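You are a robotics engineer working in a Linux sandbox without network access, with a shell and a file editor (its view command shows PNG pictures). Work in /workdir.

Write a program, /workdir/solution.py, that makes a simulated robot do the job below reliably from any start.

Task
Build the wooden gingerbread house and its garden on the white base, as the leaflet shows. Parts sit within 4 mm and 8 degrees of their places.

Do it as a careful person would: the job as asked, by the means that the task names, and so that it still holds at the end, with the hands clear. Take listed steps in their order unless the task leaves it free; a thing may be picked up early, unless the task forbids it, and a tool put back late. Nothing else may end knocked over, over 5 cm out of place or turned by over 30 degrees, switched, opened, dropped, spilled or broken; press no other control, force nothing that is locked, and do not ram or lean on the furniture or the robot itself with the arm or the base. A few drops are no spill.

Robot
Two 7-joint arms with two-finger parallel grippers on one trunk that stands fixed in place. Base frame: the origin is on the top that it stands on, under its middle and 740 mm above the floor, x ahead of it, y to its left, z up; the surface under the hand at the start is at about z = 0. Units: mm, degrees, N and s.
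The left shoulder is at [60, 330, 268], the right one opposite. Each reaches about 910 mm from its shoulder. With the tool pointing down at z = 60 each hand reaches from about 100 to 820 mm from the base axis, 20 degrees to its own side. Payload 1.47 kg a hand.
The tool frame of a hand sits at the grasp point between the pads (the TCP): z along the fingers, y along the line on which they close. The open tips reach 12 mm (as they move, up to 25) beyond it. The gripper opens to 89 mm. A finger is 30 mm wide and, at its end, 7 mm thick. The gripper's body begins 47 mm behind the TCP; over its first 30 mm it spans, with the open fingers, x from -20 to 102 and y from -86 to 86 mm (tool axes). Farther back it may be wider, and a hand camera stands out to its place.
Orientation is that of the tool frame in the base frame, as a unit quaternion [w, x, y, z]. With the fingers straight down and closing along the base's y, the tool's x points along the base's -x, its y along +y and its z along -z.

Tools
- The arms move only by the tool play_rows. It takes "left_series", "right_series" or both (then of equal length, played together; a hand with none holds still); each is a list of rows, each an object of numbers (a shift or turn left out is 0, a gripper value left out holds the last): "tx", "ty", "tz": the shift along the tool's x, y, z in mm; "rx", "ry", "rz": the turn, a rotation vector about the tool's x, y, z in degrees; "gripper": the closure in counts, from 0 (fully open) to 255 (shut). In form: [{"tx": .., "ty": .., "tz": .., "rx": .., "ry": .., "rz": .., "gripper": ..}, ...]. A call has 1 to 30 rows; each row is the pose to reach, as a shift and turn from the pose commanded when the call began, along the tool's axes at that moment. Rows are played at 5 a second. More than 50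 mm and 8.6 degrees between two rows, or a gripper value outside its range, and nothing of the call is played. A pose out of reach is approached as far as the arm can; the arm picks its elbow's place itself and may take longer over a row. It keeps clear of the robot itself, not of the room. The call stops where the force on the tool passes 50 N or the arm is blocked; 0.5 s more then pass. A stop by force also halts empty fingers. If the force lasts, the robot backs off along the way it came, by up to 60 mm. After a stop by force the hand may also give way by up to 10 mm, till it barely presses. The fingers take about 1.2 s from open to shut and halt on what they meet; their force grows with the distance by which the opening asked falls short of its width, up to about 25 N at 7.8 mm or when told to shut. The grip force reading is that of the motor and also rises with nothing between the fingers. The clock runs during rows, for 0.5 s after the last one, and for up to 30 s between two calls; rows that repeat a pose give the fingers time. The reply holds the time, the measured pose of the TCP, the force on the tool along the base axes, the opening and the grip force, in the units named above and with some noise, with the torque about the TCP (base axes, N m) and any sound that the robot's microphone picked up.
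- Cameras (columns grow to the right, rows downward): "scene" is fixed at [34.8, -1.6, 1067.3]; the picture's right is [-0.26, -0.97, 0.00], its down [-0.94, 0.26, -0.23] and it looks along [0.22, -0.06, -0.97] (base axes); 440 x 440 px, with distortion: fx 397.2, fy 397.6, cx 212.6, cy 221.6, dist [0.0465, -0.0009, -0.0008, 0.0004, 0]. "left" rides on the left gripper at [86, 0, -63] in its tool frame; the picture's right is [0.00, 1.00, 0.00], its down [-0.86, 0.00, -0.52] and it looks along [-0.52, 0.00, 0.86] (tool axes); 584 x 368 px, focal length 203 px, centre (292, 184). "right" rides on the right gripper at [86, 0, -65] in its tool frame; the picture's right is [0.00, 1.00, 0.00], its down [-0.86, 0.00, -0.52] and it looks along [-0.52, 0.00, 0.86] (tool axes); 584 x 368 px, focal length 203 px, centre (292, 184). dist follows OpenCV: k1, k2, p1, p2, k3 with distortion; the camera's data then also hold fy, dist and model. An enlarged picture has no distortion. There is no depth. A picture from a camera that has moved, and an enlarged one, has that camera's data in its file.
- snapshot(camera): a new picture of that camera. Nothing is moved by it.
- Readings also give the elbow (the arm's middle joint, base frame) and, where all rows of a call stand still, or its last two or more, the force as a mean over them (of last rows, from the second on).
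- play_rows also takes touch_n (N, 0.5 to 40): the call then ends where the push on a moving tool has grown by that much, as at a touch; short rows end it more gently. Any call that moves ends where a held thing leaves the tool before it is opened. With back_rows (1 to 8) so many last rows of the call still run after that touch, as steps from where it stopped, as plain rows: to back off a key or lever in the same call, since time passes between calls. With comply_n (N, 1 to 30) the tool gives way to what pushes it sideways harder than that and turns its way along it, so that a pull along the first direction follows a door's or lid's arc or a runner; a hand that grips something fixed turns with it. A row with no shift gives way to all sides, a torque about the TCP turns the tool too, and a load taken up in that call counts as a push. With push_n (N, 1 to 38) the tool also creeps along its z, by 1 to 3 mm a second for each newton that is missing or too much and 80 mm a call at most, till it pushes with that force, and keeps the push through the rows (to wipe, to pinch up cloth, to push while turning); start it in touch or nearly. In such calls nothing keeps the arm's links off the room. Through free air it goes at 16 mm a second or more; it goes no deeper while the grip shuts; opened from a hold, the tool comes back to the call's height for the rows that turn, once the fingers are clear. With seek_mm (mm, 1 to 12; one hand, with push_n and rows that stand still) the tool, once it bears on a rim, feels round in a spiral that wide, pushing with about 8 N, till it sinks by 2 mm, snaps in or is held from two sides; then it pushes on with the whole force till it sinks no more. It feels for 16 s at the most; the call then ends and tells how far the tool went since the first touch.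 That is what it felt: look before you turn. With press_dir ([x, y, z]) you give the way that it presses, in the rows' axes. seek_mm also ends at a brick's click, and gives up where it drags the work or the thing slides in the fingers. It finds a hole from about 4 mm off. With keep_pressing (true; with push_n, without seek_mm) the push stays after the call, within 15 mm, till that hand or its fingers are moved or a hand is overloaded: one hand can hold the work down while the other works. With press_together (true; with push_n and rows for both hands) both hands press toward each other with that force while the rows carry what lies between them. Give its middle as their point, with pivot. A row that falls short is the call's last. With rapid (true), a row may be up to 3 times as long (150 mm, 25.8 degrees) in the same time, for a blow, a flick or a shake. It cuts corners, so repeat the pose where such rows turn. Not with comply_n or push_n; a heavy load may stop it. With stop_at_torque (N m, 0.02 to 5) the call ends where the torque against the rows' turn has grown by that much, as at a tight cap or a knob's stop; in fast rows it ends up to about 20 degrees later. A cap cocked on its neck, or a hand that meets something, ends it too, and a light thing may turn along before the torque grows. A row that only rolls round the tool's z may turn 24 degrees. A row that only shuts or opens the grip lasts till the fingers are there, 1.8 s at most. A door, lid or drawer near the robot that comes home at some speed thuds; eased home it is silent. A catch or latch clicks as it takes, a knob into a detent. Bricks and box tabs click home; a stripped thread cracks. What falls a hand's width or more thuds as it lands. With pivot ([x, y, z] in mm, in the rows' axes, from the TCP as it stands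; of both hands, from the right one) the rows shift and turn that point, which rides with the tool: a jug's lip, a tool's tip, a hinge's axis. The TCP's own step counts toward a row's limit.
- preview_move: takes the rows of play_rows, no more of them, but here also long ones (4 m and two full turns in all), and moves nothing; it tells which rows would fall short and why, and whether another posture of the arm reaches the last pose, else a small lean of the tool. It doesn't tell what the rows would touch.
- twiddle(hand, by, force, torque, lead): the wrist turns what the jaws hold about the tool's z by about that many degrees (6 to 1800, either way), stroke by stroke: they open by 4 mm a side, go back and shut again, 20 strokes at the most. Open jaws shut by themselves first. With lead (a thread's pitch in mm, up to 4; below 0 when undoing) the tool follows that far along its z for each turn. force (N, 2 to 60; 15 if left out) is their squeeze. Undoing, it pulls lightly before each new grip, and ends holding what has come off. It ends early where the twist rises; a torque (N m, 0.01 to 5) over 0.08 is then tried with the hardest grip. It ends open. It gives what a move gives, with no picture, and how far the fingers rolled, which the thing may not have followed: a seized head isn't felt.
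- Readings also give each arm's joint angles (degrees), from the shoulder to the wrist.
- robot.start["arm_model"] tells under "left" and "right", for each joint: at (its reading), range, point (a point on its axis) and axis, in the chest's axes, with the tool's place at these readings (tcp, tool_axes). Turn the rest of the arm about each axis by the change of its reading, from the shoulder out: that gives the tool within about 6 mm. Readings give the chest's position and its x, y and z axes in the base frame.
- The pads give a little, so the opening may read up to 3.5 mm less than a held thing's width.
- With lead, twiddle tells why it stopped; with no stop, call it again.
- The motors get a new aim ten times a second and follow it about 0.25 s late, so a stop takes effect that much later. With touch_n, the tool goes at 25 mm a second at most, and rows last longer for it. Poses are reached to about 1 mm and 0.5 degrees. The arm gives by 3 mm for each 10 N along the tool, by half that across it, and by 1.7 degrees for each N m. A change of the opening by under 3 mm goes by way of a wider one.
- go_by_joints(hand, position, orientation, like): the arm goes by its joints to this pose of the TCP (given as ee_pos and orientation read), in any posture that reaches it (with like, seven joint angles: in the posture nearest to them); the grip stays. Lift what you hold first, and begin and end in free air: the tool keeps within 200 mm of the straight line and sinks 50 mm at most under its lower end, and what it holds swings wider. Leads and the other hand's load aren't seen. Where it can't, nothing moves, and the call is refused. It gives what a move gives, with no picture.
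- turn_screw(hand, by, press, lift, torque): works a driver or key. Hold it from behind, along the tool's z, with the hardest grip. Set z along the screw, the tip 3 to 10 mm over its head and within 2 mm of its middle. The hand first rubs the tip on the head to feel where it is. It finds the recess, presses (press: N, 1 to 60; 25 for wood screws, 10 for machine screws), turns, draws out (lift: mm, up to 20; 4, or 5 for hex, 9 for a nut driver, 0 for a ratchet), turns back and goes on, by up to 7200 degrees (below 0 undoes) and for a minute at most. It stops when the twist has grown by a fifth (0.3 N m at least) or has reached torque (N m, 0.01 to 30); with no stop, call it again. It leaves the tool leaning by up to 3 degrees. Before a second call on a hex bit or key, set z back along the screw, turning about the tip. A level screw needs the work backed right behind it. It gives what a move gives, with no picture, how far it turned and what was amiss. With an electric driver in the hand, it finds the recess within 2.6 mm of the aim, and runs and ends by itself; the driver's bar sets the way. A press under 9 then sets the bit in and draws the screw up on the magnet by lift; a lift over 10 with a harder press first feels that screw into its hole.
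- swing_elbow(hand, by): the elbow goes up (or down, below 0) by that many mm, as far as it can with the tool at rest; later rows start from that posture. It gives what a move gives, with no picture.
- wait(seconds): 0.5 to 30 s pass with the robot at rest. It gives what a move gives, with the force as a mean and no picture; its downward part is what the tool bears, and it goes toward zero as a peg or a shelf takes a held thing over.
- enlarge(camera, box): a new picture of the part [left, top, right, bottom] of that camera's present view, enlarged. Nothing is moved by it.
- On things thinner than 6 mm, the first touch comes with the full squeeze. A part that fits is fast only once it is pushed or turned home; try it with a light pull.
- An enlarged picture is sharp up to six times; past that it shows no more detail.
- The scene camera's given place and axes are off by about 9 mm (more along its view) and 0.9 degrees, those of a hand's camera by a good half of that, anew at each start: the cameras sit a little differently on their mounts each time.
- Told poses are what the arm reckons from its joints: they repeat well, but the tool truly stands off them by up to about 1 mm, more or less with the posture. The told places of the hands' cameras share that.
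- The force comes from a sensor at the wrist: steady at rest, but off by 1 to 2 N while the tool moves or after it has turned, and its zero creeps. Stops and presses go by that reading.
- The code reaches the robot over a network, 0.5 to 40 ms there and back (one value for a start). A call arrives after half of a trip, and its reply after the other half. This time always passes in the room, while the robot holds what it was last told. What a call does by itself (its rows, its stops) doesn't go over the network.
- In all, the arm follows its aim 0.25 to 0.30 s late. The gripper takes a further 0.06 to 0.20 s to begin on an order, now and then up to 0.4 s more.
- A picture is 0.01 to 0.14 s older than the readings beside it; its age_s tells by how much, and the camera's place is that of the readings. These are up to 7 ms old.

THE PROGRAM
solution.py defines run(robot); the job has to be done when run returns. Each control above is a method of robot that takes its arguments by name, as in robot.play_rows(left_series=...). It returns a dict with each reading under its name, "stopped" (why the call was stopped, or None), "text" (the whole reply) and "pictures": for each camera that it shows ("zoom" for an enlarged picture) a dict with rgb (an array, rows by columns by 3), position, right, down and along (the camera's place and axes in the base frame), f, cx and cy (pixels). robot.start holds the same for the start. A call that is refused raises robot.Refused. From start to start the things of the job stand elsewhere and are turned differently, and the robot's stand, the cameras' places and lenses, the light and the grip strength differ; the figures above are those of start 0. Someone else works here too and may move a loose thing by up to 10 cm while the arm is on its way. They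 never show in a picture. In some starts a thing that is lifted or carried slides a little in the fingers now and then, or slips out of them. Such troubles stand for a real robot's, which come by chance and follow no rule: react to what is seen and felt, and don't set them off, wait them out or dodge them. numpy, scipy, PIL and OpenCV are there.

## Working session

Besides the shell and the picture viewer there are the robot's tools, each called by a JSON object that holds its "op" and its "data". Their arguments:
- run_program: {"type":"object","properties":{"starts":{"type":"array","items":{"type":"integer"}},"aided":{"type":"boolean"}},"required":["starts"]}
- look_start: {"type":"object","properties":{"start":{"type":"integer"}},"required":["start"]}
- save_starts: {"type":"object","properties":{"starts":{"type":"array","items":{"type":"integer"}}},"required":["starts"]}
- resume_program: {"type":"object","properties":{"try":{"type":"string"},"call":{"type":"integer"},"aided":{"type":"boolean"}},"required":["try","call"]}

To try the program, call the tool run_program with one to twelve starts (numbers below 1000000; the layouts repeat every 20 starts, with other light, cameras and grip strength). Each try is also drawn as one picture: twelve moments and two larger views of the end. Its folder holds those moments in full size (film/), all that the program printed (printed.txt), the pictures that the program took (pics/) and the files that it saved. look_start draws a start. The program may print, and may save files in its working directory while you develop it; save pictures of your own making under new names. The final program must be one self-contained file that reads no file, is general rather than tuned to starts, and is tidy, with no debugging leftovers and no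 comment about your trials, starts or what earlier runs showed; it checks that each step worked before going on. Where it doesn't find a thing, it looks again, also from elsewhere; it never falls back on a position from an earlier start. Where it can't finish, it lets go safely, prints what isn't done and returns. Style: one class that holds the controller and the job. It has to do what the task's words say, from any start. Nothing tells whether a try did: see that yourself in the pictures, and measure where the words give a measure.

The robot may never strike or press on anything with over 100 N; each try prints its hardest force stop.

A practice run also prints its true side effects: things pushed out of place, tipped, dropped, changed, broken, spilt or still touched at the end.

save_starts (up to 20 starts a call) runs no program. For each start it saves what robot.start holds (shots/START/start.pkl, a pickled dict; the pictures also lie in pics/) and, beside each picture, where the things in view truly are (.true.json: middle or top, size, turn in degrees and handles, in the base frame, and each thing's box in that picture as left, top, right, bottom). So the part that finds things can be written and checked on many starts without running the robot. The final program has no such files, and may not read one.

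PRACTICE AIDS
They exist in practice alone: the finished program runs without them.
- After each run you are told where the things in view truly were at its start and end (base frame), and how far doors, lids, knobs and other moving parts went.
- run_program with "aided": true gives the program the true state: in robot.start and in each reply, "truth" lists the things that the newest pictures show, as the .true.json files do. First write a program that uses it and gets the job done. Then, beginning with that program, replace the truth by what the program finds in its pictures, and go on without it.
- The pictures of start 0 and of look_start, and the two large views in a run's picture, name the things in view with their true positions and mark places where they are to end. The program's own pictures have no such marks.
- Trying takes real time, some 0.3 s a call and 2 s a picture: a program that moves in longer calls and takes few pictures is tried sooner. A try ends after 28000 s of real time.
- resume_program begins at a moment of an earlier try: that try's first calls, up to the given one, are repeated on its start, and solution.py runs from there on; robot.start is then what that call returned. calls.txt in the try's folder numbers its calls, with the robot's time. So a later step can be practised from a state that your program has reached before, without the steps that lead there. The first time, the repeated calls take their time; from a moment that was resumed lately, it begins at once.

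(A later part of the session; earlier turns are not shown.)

```bash
cd /workdir && cat src/10_head.py src/20_shapes.py
```

```text
"""Builds the wooden gingerbread house and its garden in the order of the leaflet.

Every part has a geometric model that is fitted to the edges in the hand cameras' pictures. A part is found, gripped,
measured again in the fingers, lined up with its place in one and the same picture, eased home by touch and checked.
"""
import functools
import heapq
import itertools
from types import SimpleNamespace

import cv2
import numpy as np
from scipy.optimize import least_squares
from scipy.spatial import ConvexHull, cKDTree
from scipy.spatial.transform import Rotation


# ---------------------------------------------------------------- poses (4 x 4 matrices; mm and degrees)

def shift(x=0.0, y=0.0, z=0.0):
    pose = np.eye(4)
    pose[:3, 3] = x, y, z
    return pose


def spin(rotation_vector):
    pose = np.eye(4)
    pose[:3, :3] = cv2.Rodrigues(np.radians(np.asarray(rotation_vector, float)))[0]
    return pose


def turn(axis, degrees):
    return spin(np.eye(3)["xyz".index(axis)] * degrees)


def inverse(pose):
    back = np.eye(4)
    back[:3, :3] = pose[:3, :3].T
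    back[:3, 3] = -pose[:3, 3] @ pose[:3, :3]
    return back


def carry(pose, points):
    return np.asarray(points, float) @ pose[:3, :3].T + pose[:3, 3]


def rotation_vector(pose):
    return Rotation.from_matrix(pose[:3, :3]).as_rotvec(degrees=True)


def angle_between(a, b):
    return float(np.degrees(np.arccos(np.clip((np.sum(a[:3, :3] * b[:3, :3]) - 1) / 2, -1, 1))))


def length(vectors):
    return np.linalg.norm(vectors, axis=-1)


def unit(vectors):
    vectors = np.asarray(vectors, float)
    return vectors / np.maximum(length(vectors), 1e-9)[..., None]


def nudge(step):
    """The pose for six numbers: a shift and a rotation vector."""
    return shift(*step[:3]) @ spin(step[3:])


def steps(pose):
    return np.r_[pose[:3, 3], rotation_vector(pose)]


def flat(pose):
    """The pose laid flat on the table."""
    return shift(*pose[:2, 3]) @ turn("z", np.degrees(np.arctan2(pose[1, 0], pose[0, 0])))


# ---------------------------------------------------------------- shapes

WHITE, GINGER, CHOCOLATE, RED, GREEN, YELLOW, WOOD, SHADED_WHITE = range(8)
# For each paint after white balance: its hue, the tolerance of that, and its least and most saturation.
PAINTS = np.array([(0, 400, -1, .24), (23, 5, .58, 2), (15, 7, .33, .7), (3, 8, .48, 2), (112, 32, .28, 2),
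                   (41, 7, .64, 2), (35, 6, .27, .56), (0, 400, -1, .42)], np.float32)
SMOOTH, CONVEX, CONCAVE, ICING = range(4)


def outline_of(half):
    """A symmetric outline from its right half, listed upward."""
    half = [tuple(point) for point in half]
    return half + [(-x, y) for x, y in half[::-1] if abs(x) > 1e-6]


def arc(x, y, radius, start=0.0, end=345.0, count=24):
    angles = np.radians(np.linspace(start, end, count))
    return list(zip(x + radius * np.cos(angles), y + radius * np.sin(angles)))


def rectangle(x, y, width, depth):
    return [(x + a * width / 2, y + b * depth / 2) for a, b in ((-1, -1), (1, -1), (1, 1), (-1, 1))]


def at_height(loop, z):
    return np.c_[np.array(loop, float), np.full(len(loop), z)]


def scatter(loops, normal, spacing, random):
    """Points strewn over a flat face that is bounded by these loops."""
    axes = np.array([unit(loops[0][1] - loops[0][0]), unit(np.cross(normal, loops[0][1] - loops[0][0]))])
    flat = [((loop - loops[0][0]) @ axes.T).astype(np.float32) for loop in loops]
    low, high = flat[0].min(0), flat[0].max(0)
    points = random.uniform(low, high, (int(np.prod(high - low) / spacing ** 2 + random.random()), 2))
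    inside = [sum(cv2.pointPolygonTest(loop, tuple(point), False) > 0 for loop in flat) == 1 for point in points]
    return loops[0][0] + points[np.array(inside, bool)] @ axes


def solid(tubes, paints, spacing):
    """A shape from tubes of rings (the outside, then any holes), with one paint for each band between two rings.

    It consists of points along the edges, of points on the skin, and of signed triangles that tell what it hides.
    """
    faces = [([rings[0][::-1] for rings in tubes], paints[0]), ([rings[-1] for rings in tubes], paints[-1])]
    for rings in tubes:
        for lower, upper, paint in zip(rings, rings[1:], paints):
            faces += [([np.array([lower[i - 1], lower[i], upper[i], upper[i - 1]])], paint) for i in range(len(lower))]
    edges, skin, triangles, met = [], [], [], {}
    random = np.random.default_rng(0)
    for loops, paint in faces:
        normal = unit(np.cross(loops[0], np.roll(loops[0], -1, 0)).sum(0))
        skin += [(point, normal, paint) for point in scatter(loops, normal, 1.3 * spacing, random)]
        for loop in loops:
            triangles += [((loop[0], a, b), normal) for a, b in zip(loop[1:], loop[2:])]
            for a, b in zip(loop, np.roll(loop, -1, 0)):
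                met[tuple(a), tuple(b)] = normal, paint
                if (tuple(b), tuple(a)) not in met:
                    continue
                other, other_paint = met[tuple(b), tuple(a)]
                convex = np.cross(normal, other) @ (b - a) > 1e-6
                sharp = normal @ other < .76 or paint != other_paint
                if convex or sharp:
                    count = int(max(length(b - a) / spacing, min(length(b - a) / 2, 4), 1))
                    edges += [(a + (b - a) * (k + .5) / count, unit(b - a), (normal, other), (paint, other_paint),
                               (CONVEX if convex else CONCAVE) if sharp else SMOOTH) for k in range(count)]
    names = ("edge", "along", "sides", "side_paints", "sort", "skin", "outward", "paint", "triangles", "facing")
    return dict(zip(names, map(np.array, [*zip(*edges), *zip(*skin), *zip(*triangles)])))


def prism(loop, low, high, paint, holes=(), spacing=3.0):
    loops = [loop] + [hole[::-1] for hole in holes]
    return solid([[at_height(each, low), at_height(each, high)] for each in loops], [paint], spacing)


def lathe(profile, paints):
    return solid([[at_height(arc(0, 0, radius), z) for radius, z in profile]], paints, 2.0)


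def icing(line, z):
    """A piped white line, as its two borders."""
    points = at_height(line, z)
    samples = [(a + (b - a) * (k + .5) / count, unit(b - a) * way) for a, b in zip(points, points[1:])
               for count in [int(max(length(b - a) / 4, 1))] for k in range(count) for way in (1, -1)]
    edge, along = map(np.array, zip(*samples))
    return dict(edge=edge, along=along, sides=np.tile([0., 0, 1], (len(edge), 2, 1)),
                side_paints=np.full((len(edge), 2), WHITE), sort=np.full(len(edge), ICING))


def joined(*shapes):
    return {key: np.concatenate([shape[key] for shape in shapes if key in shape]) for key in shapes[0]}


def moved(shape, pose):
    return {key: carry(pose, value) if key in ("edge", "skin", "triangles") else
            value @ pose[:3, :3].T if value.dtype.kind == "f" else value for key, value in shape.items()}


def cookie(half, paint, lines=()):
    """An upright plate, 8 mm thick along y, with the same icing on both faces."""
    piping = [moved(icing(line, 4.3), turn("y", angle)) for line in lines for angle in (0, 180)]
    return moved(joined(prism(outline_of(half), -4, 4, paint), *piping), turn("x", 90))


def scallops(reach, count, level, depth):
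    along = np.linspace(0, count, 4 * count + 1)
    return np.c_[reach * (2 * along / count - 1), level + depth * abs(np.sin(np.pi * along))]


def snow():
    """The top layer of the base."""
    slots = [rectangle(-86, 25, 8.6, 124.7), rectangle(6, 25, 8.6, 124.7), rectangle(-40, -31.5, 34.8, 8.6),
             rectangle(86, 50, 40.8, 8.6), rectangle(78, -58, 40.8, 8.6), arc(-88, -74, 4.3), arc(8, -74, 4.3)]
    return prism(rectangle(0, 0, 250, 200), 10, 22, WHITE, slots, 5)


def make_shapes():
    """The kit and its surroundings. Each origin lies under the middle of the thing; z is up."""
    board = prism(rectangle(0, 0, 260, 280), 0, 10, WOOD, spacing=7)
    return {
        "base": joined(snow(), prism(rectangle(0, 0, 250, 200), 0, 10, RED, spacing=14)),
        "rack": joined(board, prism(rectangle(-52, 0, 144, 228), 10, 22, WOOD, spacing=7),
                       prism(rectangle(85, 0, 78, 228), 10, 22, WOOD, spacing=7)),
        "tray": joined(board, prism(rectangle(65, -100, 90, 26), 10, 22, WOOD, spacing=4),
                       *[prism(rectangle(x, y, 8, 50), 10, 20, WOOD, spacing=4) for x in (-98, -38) for y in (-70, 70)]),
        "leaflet": moved(prism(rectangle(0, 148, 420, 296), -2, 0, WHITE, spacing=7), turn("x", 63)),
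        "side wall": cookie([(62, 0), (62, 87.8), (50.6, 87.8), (48.6, 83.8), (48.6, 46.1), (39.4, 46.1), (39.4, 83.8),
                             (37.4, 87.8)], GINGER,
                            [rectangle(0, 52.8, 32, 30) + [(-16, 37.8)], [(-15, 52.8), (15, 52.8)], [(0, 39), (0, 67)],
                             scallops(34, 4, 80.8, -5)]),
        "gable wall": cookie([(39.4, 0), (41.4, 4), (41.4, 35), (50.6, 35), (50.6, 4), (52.6, 0), (65, 0), (65, 70),
                              (43.05, 88.42), (48.6, 95.1), (49.6, 101.2), (45, 105.05), (39.15, 103.05), (33.55, 96.39),
                              (0, 124.54)], GINGER,
                             [[(-58.4, 67.2), (0, 116.2), (58.4, 67.2)], arc(0, 78.1, 13, 0, 360, 17),
                              [(-12, 78.1), (12, 78.1)], [(0, 66), (0, 90)]]),
        "door": cookie([(17, 0)] + arc(0, 46, 17, 0, 90, 7), RED,
                       [[(13.7, 15.7)] + arc(0, 46, 13.7, 0, 180, 9) + [(-13.7, 15.7)]]),
        "figure": cookie([(20, 0), (20, 15), (18.5, 15.2), (18.2, 21), (11.3, 37.3), (11.3, 43.5)]
                         + arc(20.8, 49.8, 6.2, -90, 90, 7) + [(9.3, 56)] + arc(0, 68.7, 11.6, -55, 90, 9), GINGER,
                         [[(x, 46), (x, 54)] for x in (-20.1, 20.1)]),
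        "tree base": cookie([(20, 0), (20, 12.2), (32, 12.2), (12.4, 66), (6.6, 66), (4.6, 62), (4.6, 37.8)], GREEN),
        "tree top": cookie([(4.6, 26.7), (4.6, 4), (6.6, 0), (31.9, 0), (2, 82)], GREEN),
        "roof panel": joined(prism(rectangle(0, 0, 98, 128), 0, 6, CHOCOLATE,
                                   [rectangle(0, y, 13.4, 10.3) for y in (-44, 44)]),
                             lathe([(9.8, 6), (9.1, 19.5), (5.3, 25)], [RED, RED]),
                             *[icing(scallops(58, 7, x * way, 6 * way)[:, ::-1], 6.3) for x in (12, 34.3) for way in (1, -1)]),
        "ridge": joined(moved(prism(outline_of([(0, 15.1), (18, 0), (18, 10.9), (11, 21.6)]), -62, 62, WHITE),
                              turn("x", 90)), prism(rectangle(0, 0, 8.1, 8.1), 21.6, 36, WHITE)),
        "chimney": prism(rectangle(0, 0, 22, 22), 0, 32, RED, [rectangle(0, 0, 9.3, 9.3)], 2),
        "candy post": lathe([(2.9, 0), (4, 1.3), (4, 15), (4, 19), (4, 23), (4, 27), (4, 31), (4, 35), (4, 39.6),
                             (7.1, 39.6), (10.9, 44.5), (10.9, 52.5), (8.2, 57.6), (5.5, 60)],
                            [SHADED_WHITE] * 2 + [RED, SHADED_WHITE] * 3 + [YELLOW] * 5),
    }


def thinned(points, cell):
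    return points[np.unique(np.round(points / cell), axis=0, return_index=True)[1]]


SHAPES = make_shapes()
CLOUDS = {kind: thinned(np.vstack([shape["edge"], shape["skin"]]), 4) for kind, shape in SHAPES.items()}
HULLS = {kind: thinned(corners[ConvexHull(corners).vertices], 3) for kind, shape in SHAPES.items()
         for corners in [shape["triangles"].reshape(-1, 3)]}
MIDDLES = {kind: (hull.min(0) + hull.max(0)) / 2 for kind, hull in HULLS.items()}
FURNITURE = ("base", "rack", "tray", "leaflet")
PLATES = ("side wall", "gable wall", "door", "figure", "tree base", "tree top")

# The leaflet's steps in order: each part and its pose on the base.
HOUSE = shift(-40, 25, 0)
STEPS = ([("side wall", HOUSE @ shift(x, 0, 10) @ turn("z", 90)) for x in (46, -46)]
         + [("gable wall", HOUSE @ shift(0, y, 22)) for y in (44, -44)]
         + [("door", shift(-40, -31.5, 10))]
         + [("roof panel", HOUSE @ turn("z", angle) @ shift(z=146.54) @ turn("y", 40) @ shift(50)) for angle in (180, 0)]
         + [("ridge", HOUSE @ shift(z=139.3)), ("chimney", HOUSE @ shift(z=160.9)), ("tree base", shift(86, 50, 10)),
            ("tree top", shift(86, 50, 22) @ turn("z", 90))]
         + [("candy post", shift(x, -74, 10)) for x in (-88, 8)] + [("figure", shift(78, -58, 10))])
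RACK = ([(kind, shift(-52, 68 * row - 102, 10)) for row, kind in enumerate(["side wall"] * 2 + ["gable wall"] * 2)]
        + [(kind, shift(85, 68 * row - 102, 10)) for row, kind in enumerate(PLATES[2:])])


def below(shape, height):
    """A shape without its edge and skin points above this height."""
    low = {"edge": ("edge", "along", "sides", "side_paints", "sort"), "skin": ("skin", "outward", "paint")}
    return dict(shape, **{key: shape[key][shape[points][:, 2] < height] for points, keys in low.items() for key in keys})


# What a thing is first recognised by.
LOOKS = dict(SHAPES, base=snow(), tray=prism(rectangle(0, 0, 260, 280), 0, 10, WOOD, spacing=7), leaflet=below(SHAPES["leaflet"], 30),
             rack=joined(SHAPES["rack"], *[moved(SHAPES[kind], pose) for kind, pose in RACK]))


def overlap(thing, other):
    """The share of one placed thing that lies within the box round another."""
    local = carry(inverse(other.pose) @ thing.pose, CLOUDS[thing.kind])
    return np.mean((abs(local - MIDDLES[other.kind]) < np.ptp(HULLS[other.kind], axis=0) / 2 + 1).all(1))


def resting(kind, tilt):
    """The pose of a thing that rests on the table at the origin, tipped over by this angle."""
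    pose = turn("x", tilt) @ shift(z=-MIDDLES[kind][2])
    return shift(z=-carry(pose, HULLS[kind])[:, 2].min()) @ pose


RESTS = {kind: [resting(kind, tilt) for tilt in {"chimney": (0, 90), "candy post": (0, 81)}.get(kind, [90 * (kind in PLATES)])]
         for kind in SHAPES}
SYMMETRIES = {kind: [turn("z", angle) for angle in range(0, 360, 360 if kind in FURNITURE else 180)] for kind in SHAPES}
SYMMETRIES["candy post"] = [turn("z", angle) for angle in range(0, 360, 30)]
SYMMETRIES["chimney"] = [turn("z", angle) @ flip for flip in (np.eye(4), shift(z=32) @ turn("x", 180)) for angle in range(0, 360, 90)]


def nearest_twin(kind, pose, like):
    """Of the poses in which a thing looks the same, the one that is turned most like another."""
    if kind == "candy post":
        relative = inverse(pose) @ like
        return pose @ turn("z", np.degrees(np.arctan2(relative[1, 0] - relative[0, 1], relative[0, 0] + relative[1, 1])))
    return min((pose @ twin for twin in SYMMETRIES[kind]), key=lambda each: angle_between(each, like))


def misfit(kind, pose, goal):
    """How far a thing is from a goal, in mm and in degrees."""
    pose = nearest_twin(kind, pose, goal)
    return np.array([length(carry(pose, MIDDLES[kind]) - carry(goal, MIDDLES[kind])), angle_between(pose, goal)])
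```

```bash
cd /workdir && cat src/30_vision.py
```

```text
# ---------------------------------------------------------------- vision

TABLE = (0, 660)  # how far ahead things are looked for
LOOKOUTS = [(300, -250), (300, 250), (300, 0), (420, -450), (420, 400), (420, -120), (420, 120)]
SWELL = .15
SURE = .48  # the least score of a fit in close views that is believed


def camera_pose(picture):
    pose = shift(*picture["position"])
    pose[:3, :3] = Rotation.from_matrix(np.array([picture["right"], picture["down"], picture["along"]]).T).as_matrix()
    return pose


def project(view, points):
    """Pixel coordinates and depths of points in a view."""
    local = carry(inverse(view.pose), points)
    return view.centre + view.focal * local[..., :2] / np.maximum(local[..., 2:], 1), local[..., 2]


def pixels_at(image, places):
    if not places.size:
        return np.zeros(places.shape[:-1] + (3,), np.float32)
    places = places.astype(np.float32)
    sampled = cv2.remap(image, places.reshape(len(places), -1, 2), None, cv2.INTER_LINEAR, borderMode=cv2.BORDER_REPLICATE)
    return sampled.reshape(places.shape[:-1] + (3,))


def likeness(colours, paints):
    """How well (0 to 1) colours agree with paints."""
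    if not colours.size:
        return np.zeros(colours.shape[:-1])
    hsv = cv2.cvtColor(np.ascontiguousarray(colours, np.float32).reshape(1, -1, 3), cv2.COLOR_RGB2HSV)
    hue, saturation, value = np.moveaxis(hsv.reshape(colours.shape), -1, 0)
    middle, tolerance, least, most = np.moveaxis(PAINTS[paints], -1, 0)
    off = abs((hue - middle + 180) % 360 - 180) - tolerance
    return (np.clip(1 - off / 5, 0, 1) * np.clip(1 - np.maximum(least - saturation, saturation - most) / .12, 0, 1)
            * np.clip(value / np.where(least < 0, 45, 10) - .6, 0, 1))


def hidden_by(shapes, eye, points):
    """Which points these shapes hide from an eye."""
    triangles, facing = (np.concatenate([shape[key] for shape in shapes]) for key in ("triangles", "facing"))
    spans, rays = triangles - eye, points - eye - .8 * unit(points - eye) + 1e-3
    middle, centres = unit(unit(rays).sum(0)), spans.mean(1)
    girth = length(spans - centres[:, None]).max(1) / length(centres)
    apart = np.arccos(np.clip(unit(centres) @ middle, -1, 1)) - np.arccos(np.clip((unit(rays) @ middle).min(initial=1), -1, 1))
    spans = spans[(np.sum(centres * facing, 1) < -1e-3) & ((girth >= 1) | (apart < np.arcsin(np.minimum(girth, 1))))]
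    volume = np.linalg.det(spans)
    spans, volume = spans[abs(volume) > 1e-2], volume[abs(volume) > 1e-2]
    shares = rays.astype(np.float32) @ np.linalg.inv(spans).T.astype(np.float32)
    crossed = (shares[0] >= 0) & (shares[1] >= 0) & (shares[2] >= 0) & (shares[0] + shares[1] + shares[2] > 1)
    return crossed @ -np.sign(volume).astype(np.float32) > .5


def in_sight(view, points, shapes):
    """Which points lie in the picture and aren't hidden by the robot or by these shapes."""
    places, depth = project(view, points)
    seen = (depth > 25) & (places > 3).all(1) & (places < view.size - 4).all(1)
    if not seen.any():
        return seen
    eye = view.pose[:3, 3]
    ahead = unit(points[seen] - eye) @ (view.balls[:, :3] - eye).T
    behind_arm = ((ahead > 0) & (ahead < length(points[seen] - eye)[:, None])
                  & (length(view.balls[:, :3] - eye) ** 2 - ahead ** 2 < view.balls[:, 3] ** 2)).any(1)
    seen[seen] = ~behind_arm & ~hidden_by([view.robot, *shapes], eye, points[seen])
    return seen


def edges_toward(shape, toward):
    """The edge points that show from these directions, and which of their two faces look that way."""
    front = np.einsum("nsk,nk->ns", shape["sides"], np.broadcast_to(toward, shape["edge"].shape)) > 0
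    steep = np.sum(shape["sides"][:, 0] * unit(toward), -1) > .25
    shown = np.choose(shape["sort"], [front[:, 0] != front[:, 1], front.any(1), front.all(1), steep])
    return np.flatnonzero(shown), front


def edges_in(view, shape, others, about):
    """The visible edge points of a placed shape: pixels, outward normals, and their motion for a nudge about a pose."""
    index, front = edges_toward(shape, view.pose[:3, 3] - shape["edge"])
    index = index[in_sight(view, shape["edge"][index], [shape, *others])]
    points, front, side = shape["edge"][index], front[index], np.where(front[index, 0], 0, 1)
    places, depth = project(view, points)
    tangent = project(view, points + shape["along"][index] * (.1 - .2 * side)[:, None])[0] - places
    normal = unit(tangent[:, ::-1] * [-1, 1])
    scale = view.focal / depth
    lever = np.c_[normal, -np.sum(normal * (places - view.centre), 1) / view.focal] * scale[:, None]
    lever = lever @ view.pose[:3, :3].T @ about[:3, :3]
    piped, rim = shape["sort"][index] == ICING, ~front.all(1)
    return SimpleNamespace(
        places=places + normal * (piped * np.maximum(.85 * scale, 1.1))[:, None], normal=normal, scale=scale, piped=piped,
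        motion=np.c_[lever, np.radians(np.cross(carry(inverse(about), points), lever)), scale * (rim | piped)], rim=rim,
        weight=np.minimum(length(tangent) / (.06 * scale), 1), inner=shape["side_paints"][index, side],
        outer=shape["side_paints"][index, 1 - side])


def edge_candidates(view, edges, reach, count=6):
    """For each edge point, the offsets along its normal of the likeliest edges in the picture, and their quality."""
    offsets = np.arange(-reach - 3, reach + 4)
    line = edges.places[:, None] + edges.normal[:, None] * offsets[:, None]
    beside = edges.normal[:, None, ::-1] * [-1, 1]
    one, other = pixels_at(view.image, line + beside), pixels_at(view.image, line - beside)
    colours = (one + other) / 2 * view.balance
    change = colours[:, 2:] - colours[:, :-2]
    steepness = length(change)
    before, here, after = steepness[:, 1:-3], steepness[:, 2:-2], steepness[:, 3:-1]
    contrast = (here - .7 * length(one - other)[:, 3:-3]) / (length(colours[:, 3:-3]) + 40)
    inside, outside = likeness(colours[:, 1:-5], edges.inner[:, None]), likeness(colours[:, 5:-1], edges.outer[:, None])
    agreement = np.where(edges.rim[:, None], (.25 + .75 * inside) * (1 - .25 * outside), .15 + .55 * inside * outside)
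    agreement = np.where(edges.piped[:, None], np.clip(-change[:, 2:-2, 2] / 18, 0, 1), agreement)
    quality = agreement * contrast ** 2 / (contrast ** 2 + .04 ** 2) * ((here > before) & (here >= after) & (contrast > .012))
    exact = offsets[3:-3] + (after - before) / np.maximum(2 * (2 * here - before - after), 1e-6)
    best = np.argsort(-quality * (1 - .2 * abs(offsets[3:-3]) / reach), 1)[:, :count]
    return np.take_along_axis(np.clip(exact, -999, 999), best, 1), np.take_along_axis(quality, best, 1)


def fit_shape(shape, pose, views, others, spread, about, starts=24):
    """Fits a shape to the views' edges. The pose is known within `spread` (six numbers, in the frame `about`).

    A seventh unknown lets the whole outline swell a little, so that a thin part's distance isn't judged by its thickness.
    Returns the pose, the share of the outline and skin that the pictures confirm, and the doubt that remains.
    """
    spread, total = np.r_[spread, SWELL], np.zeros(7)
    result = SimpleNamespace(pose=pose, score=0.0, latest=0.0, outline=0.0, skin=0.0, points=0, doubt=np.diag(spread[:6] ** 2))
    random = np.random.default_rng(0)
    for share, tries in ((1, starts), (.35, starts // 3), (.08, 0)):
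        placed, rows = moved(shape, result.pose), []
        for view in views:
            edges = edges_in(view, placed, others, about)
            if len(edges.places) > 3:
                reach = int(np.clip(2 * share * np.percentile(length(edges.motion * spread), 90), 4, 80))
                rows.append((edges.motion, edges.scale, edges.weight, edges.rim | edges.piped,
                             *edge_candidates(view, edges, reach)))
        if not rows:
            return result
        motion, scale, weight, bold, offsets, quality = (np.concatenate(part).astype(np.float32) for part in zip(*rows))
        sharpest = np.hypot(.55, .13 * scale)
        trust = weight / (3 * sharpest) ** 2
        products = (motion[:, :, None] * motion[:, None]).reshape(-1, 49)
        leverage = trust * (products @ np.linalg.inv((trust @ products).reshape(7, 7) + np.diag(spread ** -2.0)).ravel())
        vote = weight * np.sqrt(np.minimum(leverage / (leverage.mean() + 1e-12), 16)) + 1e-9
        guesses = np.vstack([np.zeros(7), random.normal(size=(tries, 7)) * spread * share * .8])
        for blur in (.4, .28, .2, .14, .1, .06, .03, 0, 0, 0):
            width = np.hypot(sharpest, blur * share * length(motion * spread)).astype(np.float32)
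            miss = (offsets - (guesses.astype(np.float32) @ motion.T)[..., None]) / width[:, None]
            match = quality * np.exp(-.5 * np.minimum(miss ** 2, 60))
            target, match = offsets[np.arange(len(offsets)), match.argmax(2)], match.max(2)
            normal = ((match * trust) @ products).reshape(-1, 7, 7) + np.diag(spread ** -2.0)
            pull = (match * trust * target) @ motion - total / spread ** 2
            guesses = np.linalg.solve(normal, pull[..., None])[..., 0]
        best = np.argmax(np.sqrt(match) @ vote / vote.sum() - .004 * np.sum(((guesses + total) / spread) ** 2, 1))
        total[:6] += guesses[best, :6]
        result.pose = nudge(steps(about @ nudge(guesses[best, :6]) @ inverse(about) @ result.pose))
        about = about @ nudge(guesses[best, :6])
    miss = (offsets - (motion @ guesses[best])[:, None]) / np.hypot(.55, .35 * scale)[:, None]
    confirmed = np.minimum(2 * quality * np.exp(-.5 * np.minimum(miss ** 2, 60)), 1).max(1)
    vote, newest = vote * (.25 + bold), slice(-len(rows[-1][0]), None)
    result.outline = float(np.average(confirmed, weights=vote))
    result.latest = float(np.average(confirmed[newest], weights=vote[newest]))
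    result.skin = skin_agreement(moved(shape, result.pose), views, others)
    result.score = result.outline * (.4 + .6 * min(result.skin / .8, 1))
    result.points, result.doubt = len(weight), np.linalg.inv(normal[best])[:6, :6]
    return result


def skin_agreement(shape, views, others):
    """How well the visible skin of a placed shape has its paint's colour."""
    values = [np.ones(1) / 2]
    for view in views:
        index = np.flatnonzero(np.sum(unit(view.pose[:3, 3] - shape["skin"]) * shape["outward"], 1) > .2)
        index = index[::len(index) // 300 + 1]
        index = index[in_sight(view, shape["skin"][index], [shape, *others])]
        colours = pixels_at(view.image, project(view, shape["skin"][index])[0]) * view.balance
        values.append(likeness(colours, shape["paint"][index]))
    return float(np.concatenate(values).mean())


def white_balance(image):
    pale = image[(image.min(2) > .72 * image.max(2)) & (image.min(2) > 90) & (image.max(2) < 250)]
    return np.median(pale[:, 1:2] / pale, 0) if len(pale) else np.ones(3, np.float32)


def some(items, count):
    return items[np.unique(np.linspace(0, len(items) - 1, count).astype(int))] if len(items) else items


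def marks_of(shape, cell):
    """What tells a shape from above: points of each paint, and pairs of points astride its borders, side by side."""
    up, radius = np.array([.013, .007, 1]), length(shape["edge"][:, :2]).max()
    top = shape["outward"][:, 2] > -.1
    top[top] = ~hidden_by([shape], up * 9000, shape["skin"][top] + shape["outward"][top])
    patches = {paint: some(shape["skin"][top & (shape["paint"] == paint)], 16) for paint in np.unique(shape["paint"][top])
               if radius > 40 or np.mean(shape["paint"][top] == paint) > .4}
    index, front = edges_toward(shape, up)
    index = index[~front[index].all(1) & (abs(shape["along"][index, 2]) < .92)]
    index = index[~hidden_by([shape], up * 9000, shape["edge"][index])]
    outward = unit(np.cross(shape["along"][index], up)) * np.where(front[index, :1], cell, -cell) * 1.2
    group = np.round(np.arctan2(outward[:, 1], outward[:, 0]) * 2 / np.pi) % 4
    groups = [some(np.flatnonzero(group == each), 8 + int(radius / 10)) for each in np.unique(group)]
    return patches, [[shape["edge"][index[each]] + way * outward[each] for way in (-1, 1)] for each in groups]


def search(view, shape, taken, yaws):
    """The likeliest places of a shape on the table, as (score, pose), apart from the hulls that are taken."""
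    eye, radius = view.pose[:3, 3], length(shape["edge"][:, :2]).max()
    cell = np.clip(radius / 34, 2.4, 6)
    lens = np.c_[np.eye(3, 2) * view.focal, np.r_[view.centre + 1.5, 1]] @ view.pose[:3, :3].T
    image, free = np.pad(view.image * view.balance, [(1, 1), (1, 1), (0, 0)], "edge"), np.pad(np.ones(view.size[::-1]), 1)
    for places, depth in (project(view, hull) for hull in taken):
        if (depth > 25).any():
            cv2.fillConvexPoly(free, cv2.convexHull((places[depth > 25] + 1.5).astype(np.int32)), 0)

    def look_up(picture, rays, offsets):
        x, y, depth = rays.T[:, None] + (lens @ turned @ offsets.T).astype(np.float32)[..., None]
        return picture[np.clip(y / depth, 0, view.size[1] + 1).astype(int), np.clip(x / depth, 0, view.size[0] + 1).astype(int)]

    def painted(rays, paint_map, points):
        return np.minimum(look_up(paint_map, rays, points).mean(0) * (2 if radius > 170 else 1), 1)

    def bordered(rays, inner, outer):
        inside = look_up(image, rays, inner)
        change = (inside - look_up(image, rays, outer)) / (inside.sum(2, keepdims=True) + 70)
        return np.sqrt(.05 + length((change / (length(change)[..., None] + .05)).mean(0)))

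    patches, borders = marks_of(shape, cell)
    tests = sorted([(painted, cv2.dilate(likeness(image, paint), None) * free, points) for paint, points in patches.items()],
                   key=lambda test: test[1].mean()) + [(bordered, *pairs) for pairs in borders]
    spots = np.mgrid[TABLE[0]:TABLE[1]:cell, eye[1] - eye[2]:eye[1] + eye[2]:cell, 4:5].reshape(3, -1).T
    all_rays, best, best_yaw = ((spots - eye) @ lens.T).astype(np.float32), np.zeros(len(spots)), np.zeros(len(spots))
    for yaw in np.arange(*yaws, np.degrees(2 * cell / radius)):
        turned = turn("z", yaw)[:3, :3]
        alive = np.flatnonzero(painted(all_rays, tests[0][1], some(tests[0][2], 3)) > .4)
        score = np.ones(len(alive))
        for test, *details in tests:
            score = score * test(all_rays[alive], *details)
            kept = score >= max(.6 * score.max(initial=0), .01)
            alive, score = alive[kept], score[kept]
        best_yaw[alive[score > best[alive]]] = yaw
        best[alive] = np.maximum(best[alive], score)
    found = []
    while len(found) < 5 and best.max() > .02:
        first = best.argmax()
        found.append((best[first], shift(*spots[first]) @ turn("z", best_yaw[first])))
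        best[length(spots - spots[first]) < max(radius / 3, 14)] = 0
    return found
```

```bash
cd /workdir && cat src/40_arm.py src/45_holds.py
```

```text
# ---------------------------------------------------------------- the robot's geometry

HANDS = ("left", "right")
OTHER = {"left": "right", "right": "left"}
MIRROR = {"left": np.array([1., -1, 1]), "right": np.ones(3)}  # the left arm mirrors the right one
SHOULDER = np.array([60., -330, 268])
UPPER_ARM, FOREARM, WRIST = np.array([52.5, 0, 293]), np.array([77.5, 0, -342.5]), np.array([76., 0, -247])
DOWN = turn("x", 180)  # fingers down, camera ahead
# Balls that cover an arm: the joint that they follow, their middle from there, their radius.
BALLS = np.array([(0, 0, 0, -240, 66), (0, 0, 0, -160, 55), (0, 0, 0, -80, 55), (0, 0, 0, 0, 58), (1, 0, 75, 0, 58),
                  (1, 0, 75, 90, 56), (1, 0, 25, 150, 55), (2, 10, -10, 220, 55), (3, 0, 0, 0, 56), (3, 0, -70, 0, 56),
                  (3, 50, -65, -50, 55), (3, 77, -20, -105, 52), (3, 77, 0, -170, 50), (4, 0, -10, 115, 46),
                  (4, 0, -45, 60, 45), (4, 0, -50, 0, 50), (5, 10, 0, 0, 50), (5, 76, 0, 10, 50), (5, 76, 0, -55, 44),
                  (6, 0, 0, -120, 58), (6, 0, 40, -65, 45), (6, 0, -40, -65, 45), (6, 88, 0, -82, 30),
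                  (6, 0, 30, -8, 32), (6, 0, -30, -8, 32)], float)
RADII, ON_TOOL = BALLS[:, 4], BALLS[:, 0] == 6
MAST = np.array([(10 - z / 5, 0, z, 24) for z in range(130, 800, 30)])
MAST_FOOT = joined(prism(arc(0, 0, 52), 0, 80, WHITE, spacing=6), prism(rectangle(-20, 0, 196, 54), 80, 118, WHITE, spacing=4))
TRUNK = np.vstack([MAST, [(60, 330, z, radius) for z, radius in ((28, 66), (108, 55), (188, 55), (290, 125), (400, 125))]])
PAD_HALF_WIDTH = 16.0


def turns(axis, angles):
    """Rotation matrices about y or z for an array of angles in radians."""
    a, b = (2, 0) if axis == "y" else (0, 1)
    matrices = np.tile(np.eye(3), (len(angles), 1, 1))
    matrices[:, a, a] = matrices[:, b, b] = np.cos(angles)
    matrices[:, b, a] = np.sin(angles)
    matrices[:, a, b] = -matrices[:, b, a]
    return matrices


def arm_at(hand, postures):
    """The tool's poses and the middles of the arm's balls for rows of joint angles."""
    angles = np.radians((np.atleast_2d(postures) - [0, 0, 0, 180, 0, 0, 0]) * [1, 1, 1, 1, -1, 1, -1])
    axes, origin, balls = np.eye(3), np.tile(SHOULDER, (len(angles), 1)), []
    for joint, axis in enumerate("zyzyzyz"):
        axes = axes @ turns(axis, angles[:, joint]) @ (DOWN[:3, :3] if joint == 6 else np.eye(3))
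        balls.append(origin[:, None] + BALLS[BALLS[:, 0] == joint, 1:4] @ axes.transpose(0, 2, 1))
        origin = origin + axes @ {2: UPPER_ARM, 3: FOREARM, 5: WRIST}.get(joint, np.zeros(3))
    poses = np.tile(np.eye(4), (len(angles), 1, 1))
    poses[:, :3, :3], poses[:, :3, 3] = axes * np.outer(MIRROR[hand], MIRROR[hand]), origin * MIRROR[hand]
    return poses, np.concatenate(balls, 1) * MIRROR[hand]


def postures_for(hand, pose, step=2.0):
    """Rows of joint angles that put the tool at this pose, for a sweep of the last joint."""
    def pitch(vectors):
        return np.arctan2(vectors[..., 0], vectors[..., 2])

    last = np.radians(np.arange(-174, 175, step))
    axes = pose[:3, :3] * np.outer(MIRROR[hand], MIRROR[hand]) @ DOWN[:3, :3] @ turns("z", last)
    wrist = pose[:3, 3] * MIRROR[hand] - SHOULDER - axes @ WRIST
    bend = (length(wrist) ** 2 - UPPER_ARM @ UPPER_ARM - FOREARM @ FOREARM) / (2 * length(UPPER_ARM) * length(FOREARM))
    elbow = pitch(UPPER_ARM) - pitch(FOREARM) + np.arccos(np.clip(bend, -1, 1))
    in_forearm, in_hand = turns("y", -elbow) @ UPPER_ARM + FOREARM, np.einsum("nij,ni->nj", axes, wrist)
    reached = (abs(bend) < 1) & (abs(in_hand[:, 1]) < abs(in_forearm[:, 0]))
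    twist = np.arcsin(np.clip(in_hand[:, 1] / in_forearm[:, 0], -1, 1))
    found = []
    for roll in (twist, np.pi - twist):
        nod = pitch(np.einsum("nij,nj->ni", turns("z", roll), in_forearm)) - pitch(in_hand)
        upper = axes @ turns("y", -nod) @ turns("z", roll) @ turns("y", -elbow)
        for way in (1, -1):
            found.append(np.c_[np.arctan2(way * upper[:, 1, 2], way * upper[:, 0, 2]),
                               way * np.arccos(np.clip(upper[:, 2, 2], -1, 1)),
                               np.arctan2(way * upper[:, 2, 1], -way * upper[:, 2, 0]), elbow, roll, nod, last][reached])
    return (np.degrees(np.vstack(found)) + 180) % 360 - 180 + [0, 0, 0, 180, 0, 0, 0]


def handiest(x, y):
    """Both hands, first the one that is more at ease over this place."""
    return sorted(HANDS, key=lambda hand: abs(length((SHOULDER * MIRROR[hand])[:2] - (x, y)) - 370))


def gap_between(balls, radii, others, other_radii):
    """The least gap between each row of balls and other balls."""
    squares = np.sum(balls ** 2, -1)[..., None] + np.sum(others ** 2, -1)[..., None, :] - 2 * balls @ np.swapaxes(others, -1, -2)
    return ((np.sqrt(abs(squares)) - other_radii).min(-1) - radii).min(-1)


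def tip_reach(opening):
    """How far the finger tips stand beyond the TCP; they swing on 55 mm links."""
    return float(np.sqrt(55 ** 2 - (opening / 2 - 8.9) ** 2) - 29.4)


@functools.lru_cache
def gripper_boxes(opening):
    """Boxes (middle, half size) that cover the hand, in the tool's frame: the pads first, the camera last."""
    half, tip = opening / 2, tip_reach(opening)
    finger = [(-PAD_HALF_WIDTH, PAD_HALF_WIDTH, half, half + 7, tip - 39, tip),
              (-8.5, 8.5, half + 7, half + 13.5, tip - 40, tip - 9), (-14, 14, half + 1, half + 17, tip - 52, tip - 39),
              (-14, 14, min(half + 4, 26), half + 20, -47, tip - 52), (-10, 10, half + 15, half + 30, -60, tip - 47),
              (-9, 9, half + 30, 54 + .75 * half, -85, tip - 56)]
    limits = [(x0, x1, *sorted((way * y0, way * y1)), z0, z1) for x0, x1, y0, y1, z0, z1 in finger for way in (1, -1)]
    limits += [(-26, 26, -53, 53, -80, -45), (-38, 38, -53, 53, -210, -80), (-57, -30, -18, 18, -122, -75),
               (30, 90, -9, 9, -130, -85), (70, 110, -21, 21, -102, -52)]
    limits = np.array(limits, float).reshape(-1, 3, 2)
    return limits.mean(2), (limits[..., 1] - limits[..., 0]) / 2


CORNERS = np.array(list(itertools.product((-1, 1), repeat=3)), float)
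CUBE = prism(rectangle(0, 0, 2, 2), -1, 1, WHITE, spacing=.5)


def gripper_cloud(opening):
    middles, halves = gripper_boxes(opening)
    return (middles[:, None] + halves[:, None] * np.vstack([CORNERS, CUBE["edge"]])).reshape(-1, 3)


def gripper_gap(pose, opening, points, table=True):
    """The least gap between the hand at this pose and these points or the table. All but the pads get a margin."""
    middles, halves = gripper_boxes(opening)
    halves = halves + 2 * (np.arange(len(halves)) > 1)[:, None]
    gap = (carry(pose, middles)[:, 2] - halves @ abs(pose[2, :3])).min() if table else 10
    x, y, z = local = pose[:3, :3].T @ (points - pose[:3, 3]).T
    local = local[:, (z < 36) & (abs(y) < np.minimum(opening / 2 + 50 - z, 100)) & (x > z / 2 - 50) & ((x < 40) | (z < -40))]
    outside = [abs(along - middle[:, None]) - half[:, None] for along, middle, half in zip(local, middles.T, halves.T)]
    return float(functools.reduce(np.maximum, outside).min(initial=min(gap, 10)))


# ---------------------------------------------------------------- ways to hold and seat the parts

def pinch(x, z, width, depth, y=0, heading=0, slope=0, tilts=()):
    """A point of a part to take between the pads: the width there, how far the tips may pass it, how the closing line
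    is turned away from y, and the tilts of the tool at which this hold will do for seating the part."""
    return SimpleNamespace(pose=shift(x, y, z) @ turn("y", slope) @ turn("z", heading), width=width, depth=depth, tilts=tilts)


def edgewise(x, z, width, slope=0):
    """A pinch across a plate's edges, for when it lies flat."""
    return pinch(x, z, width, 4.5, heading=90, slope=slope)


LEANS = range(-30, 31, 15)
PINCHES = {
    "side wall": [pinch(0, 74, 8, 12, tilts=LEANS), pinch(50, 22, 8, 12), pinch(52, 68, 8, 12), pinch(0, 12, 8, 12),
                  edgewise(0, 65, 78.8), edgewise(55.3, 65, 13.4)],
    "gable wall": [pinch(0, 106, 8, 12, tilts=LEANS), pinch(52, 60, 8, 12), pinch(36, 84, 8, 12), pinch(20, 12, 8, 12),
                   edgewise(0, 16, 82.8), edgewise(57.8, 16, 14.4), edgewise(49.9, 106.2, 12.4, slope=40)],
    "door": [pinch(0, 37, 34, 5.5, heading=90, tilts=(-30, -20, 10, 15, 20, 30, 40)), pinch(0, 50, 8, 12), pinch(0, 6, 8, 12),
             edgewise(0, 2, 34)],
    "figure": [pinch(0, 67, 8, 12, tilts=LEANS), pinch(0, 10, 8, 12), edgewise(0, 7, 40), edgewise(0, 68.5, 24)],
    "tree base": [pinch(0, 54, 8, 12, tilts=LEANS), pinch(14, 14, 8, 12), edgewise(0, 8, 64)],
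    "tree top": [pinch(0, 68, 8, 10.5, tilts=LEANS), pinch(17, 12, 8, 12), edgewise(0, 4, 63.8)],
    "roof panel": [pinch(0, 13, 19.2, 4.6, heading=heading, tilts=LEANS) for heading in range(0, 180, 30)]
                  + [pinch(x, 3, 6, 12, y=y, heading=90, slope=90) for x, y in ((37, 0), (0, 52))],
    "ridge": [pinch(0, 6, 36, 3.6, heading=90, tilts=range(-45, 46, 15)), pinch(0, 6, 36, 3.6, y=42, heading=90),
              pinch(0, 30, 8.1, 6.5, tilts=LEANS), pinch(0, 30, 8.1, 6.5, heading=90, tilts=LEANS),
              pinch(10, 10.8, 21.6, 12, y=42, heading=90, slope=90)],
    "chimney": [pinch(0, 19, 22, 11, tilts=range(-90, 91, 15)), pinch(0, -6, 22, 9)],
    "candy post": [pinch(0, 48.5, 21.7, 10, tilts=range(-75, 76, 15)), pinch(0, 16, 8, 7)],
}


@functools.lru_cache
def holds_of(kind, firm):
    """Ways to hold a part, either firmly for seating it or just to hand it over: a list for each direction of the tool."""
    directions = []
    for each in PINCHES[kind]:
        for tilt, roll in itertools.product(*((each.tilts, [0]) if firm else (range(0, 360, 30), (0, 180)))):
            options = []
            for aside, share in itertools.product((0, 6, -6, 12, -12) if firm else (0, 8, -8), (1, .55, .25)):
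                pose = (each.pose @ turn("y", tilt) @ DOWN @ turn("z", roll)
                        @ shift(aside, 0, share * each.depth - tip_reach(each.width)))
                openings = [opening for opening in np.minimum(each.width + np.array([20, 9, 2.2]), 88.7)
                            if gripper_gap(pose, opening, CLOUDS[kind], table=False) > (1.2 if firm else .3)]
                cost = 1.5 * abs(tilt) * firm + 2 * abs(aside) + 4 * (1 - share) * each.depth
                options += [SimpleNamespace(cost=cost + (not firm) * length(each.pose[:3, 3] - MIDDLES[kind]) / 2, pose=pose,
                                            width=each.width, openings=openings[:2])] * bool(openings)
            directions += [sorted(options, key=cost_of)] * bool(options)
    return sorted(directions, key=lambda options: options[0].cost)


def leave_room(one, other, twin):
    """Whether two hands can come to and leave these holds on one part, the second hold being on a twin pose of it."""
    relative = inverse(one.pose) @ twin @ other.pose
    return relative[2, 2] < .6 and all(
        gripper_gap(pose @ shift(z=-back), opening, gripper_cloud(still.width), table=False) > 3.5
        for pose, moving, still in ((relative, other, one), (inverse(relative), one, other))
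        for back, opening in [(0, moving.width)] + [(back, moving.openings[-1]) for back in (0, 25, 50, 80)])


def cost_of(choice):
    return choice.cost


# The length of each part's way home from where it may first touch.
WAYS = {"side wall": 12, "gable wall": 76, "door": 12, "figure": 12, "tree base": 12, "tree top": 54, "roof panel": 14,
        "ridge": 15, "chimney": 14.4, "candy post": 12}
HOVER, STAND_OFF, LIFT = 10, 75, 45
ATTEMPTS = 7
PECKS = np.array([(0, 0), (1, 0), (-1, 0), (0, 1), (0, -1), (1, 1), (-1, -1), (1, -1), (-1, 1)], float)
```

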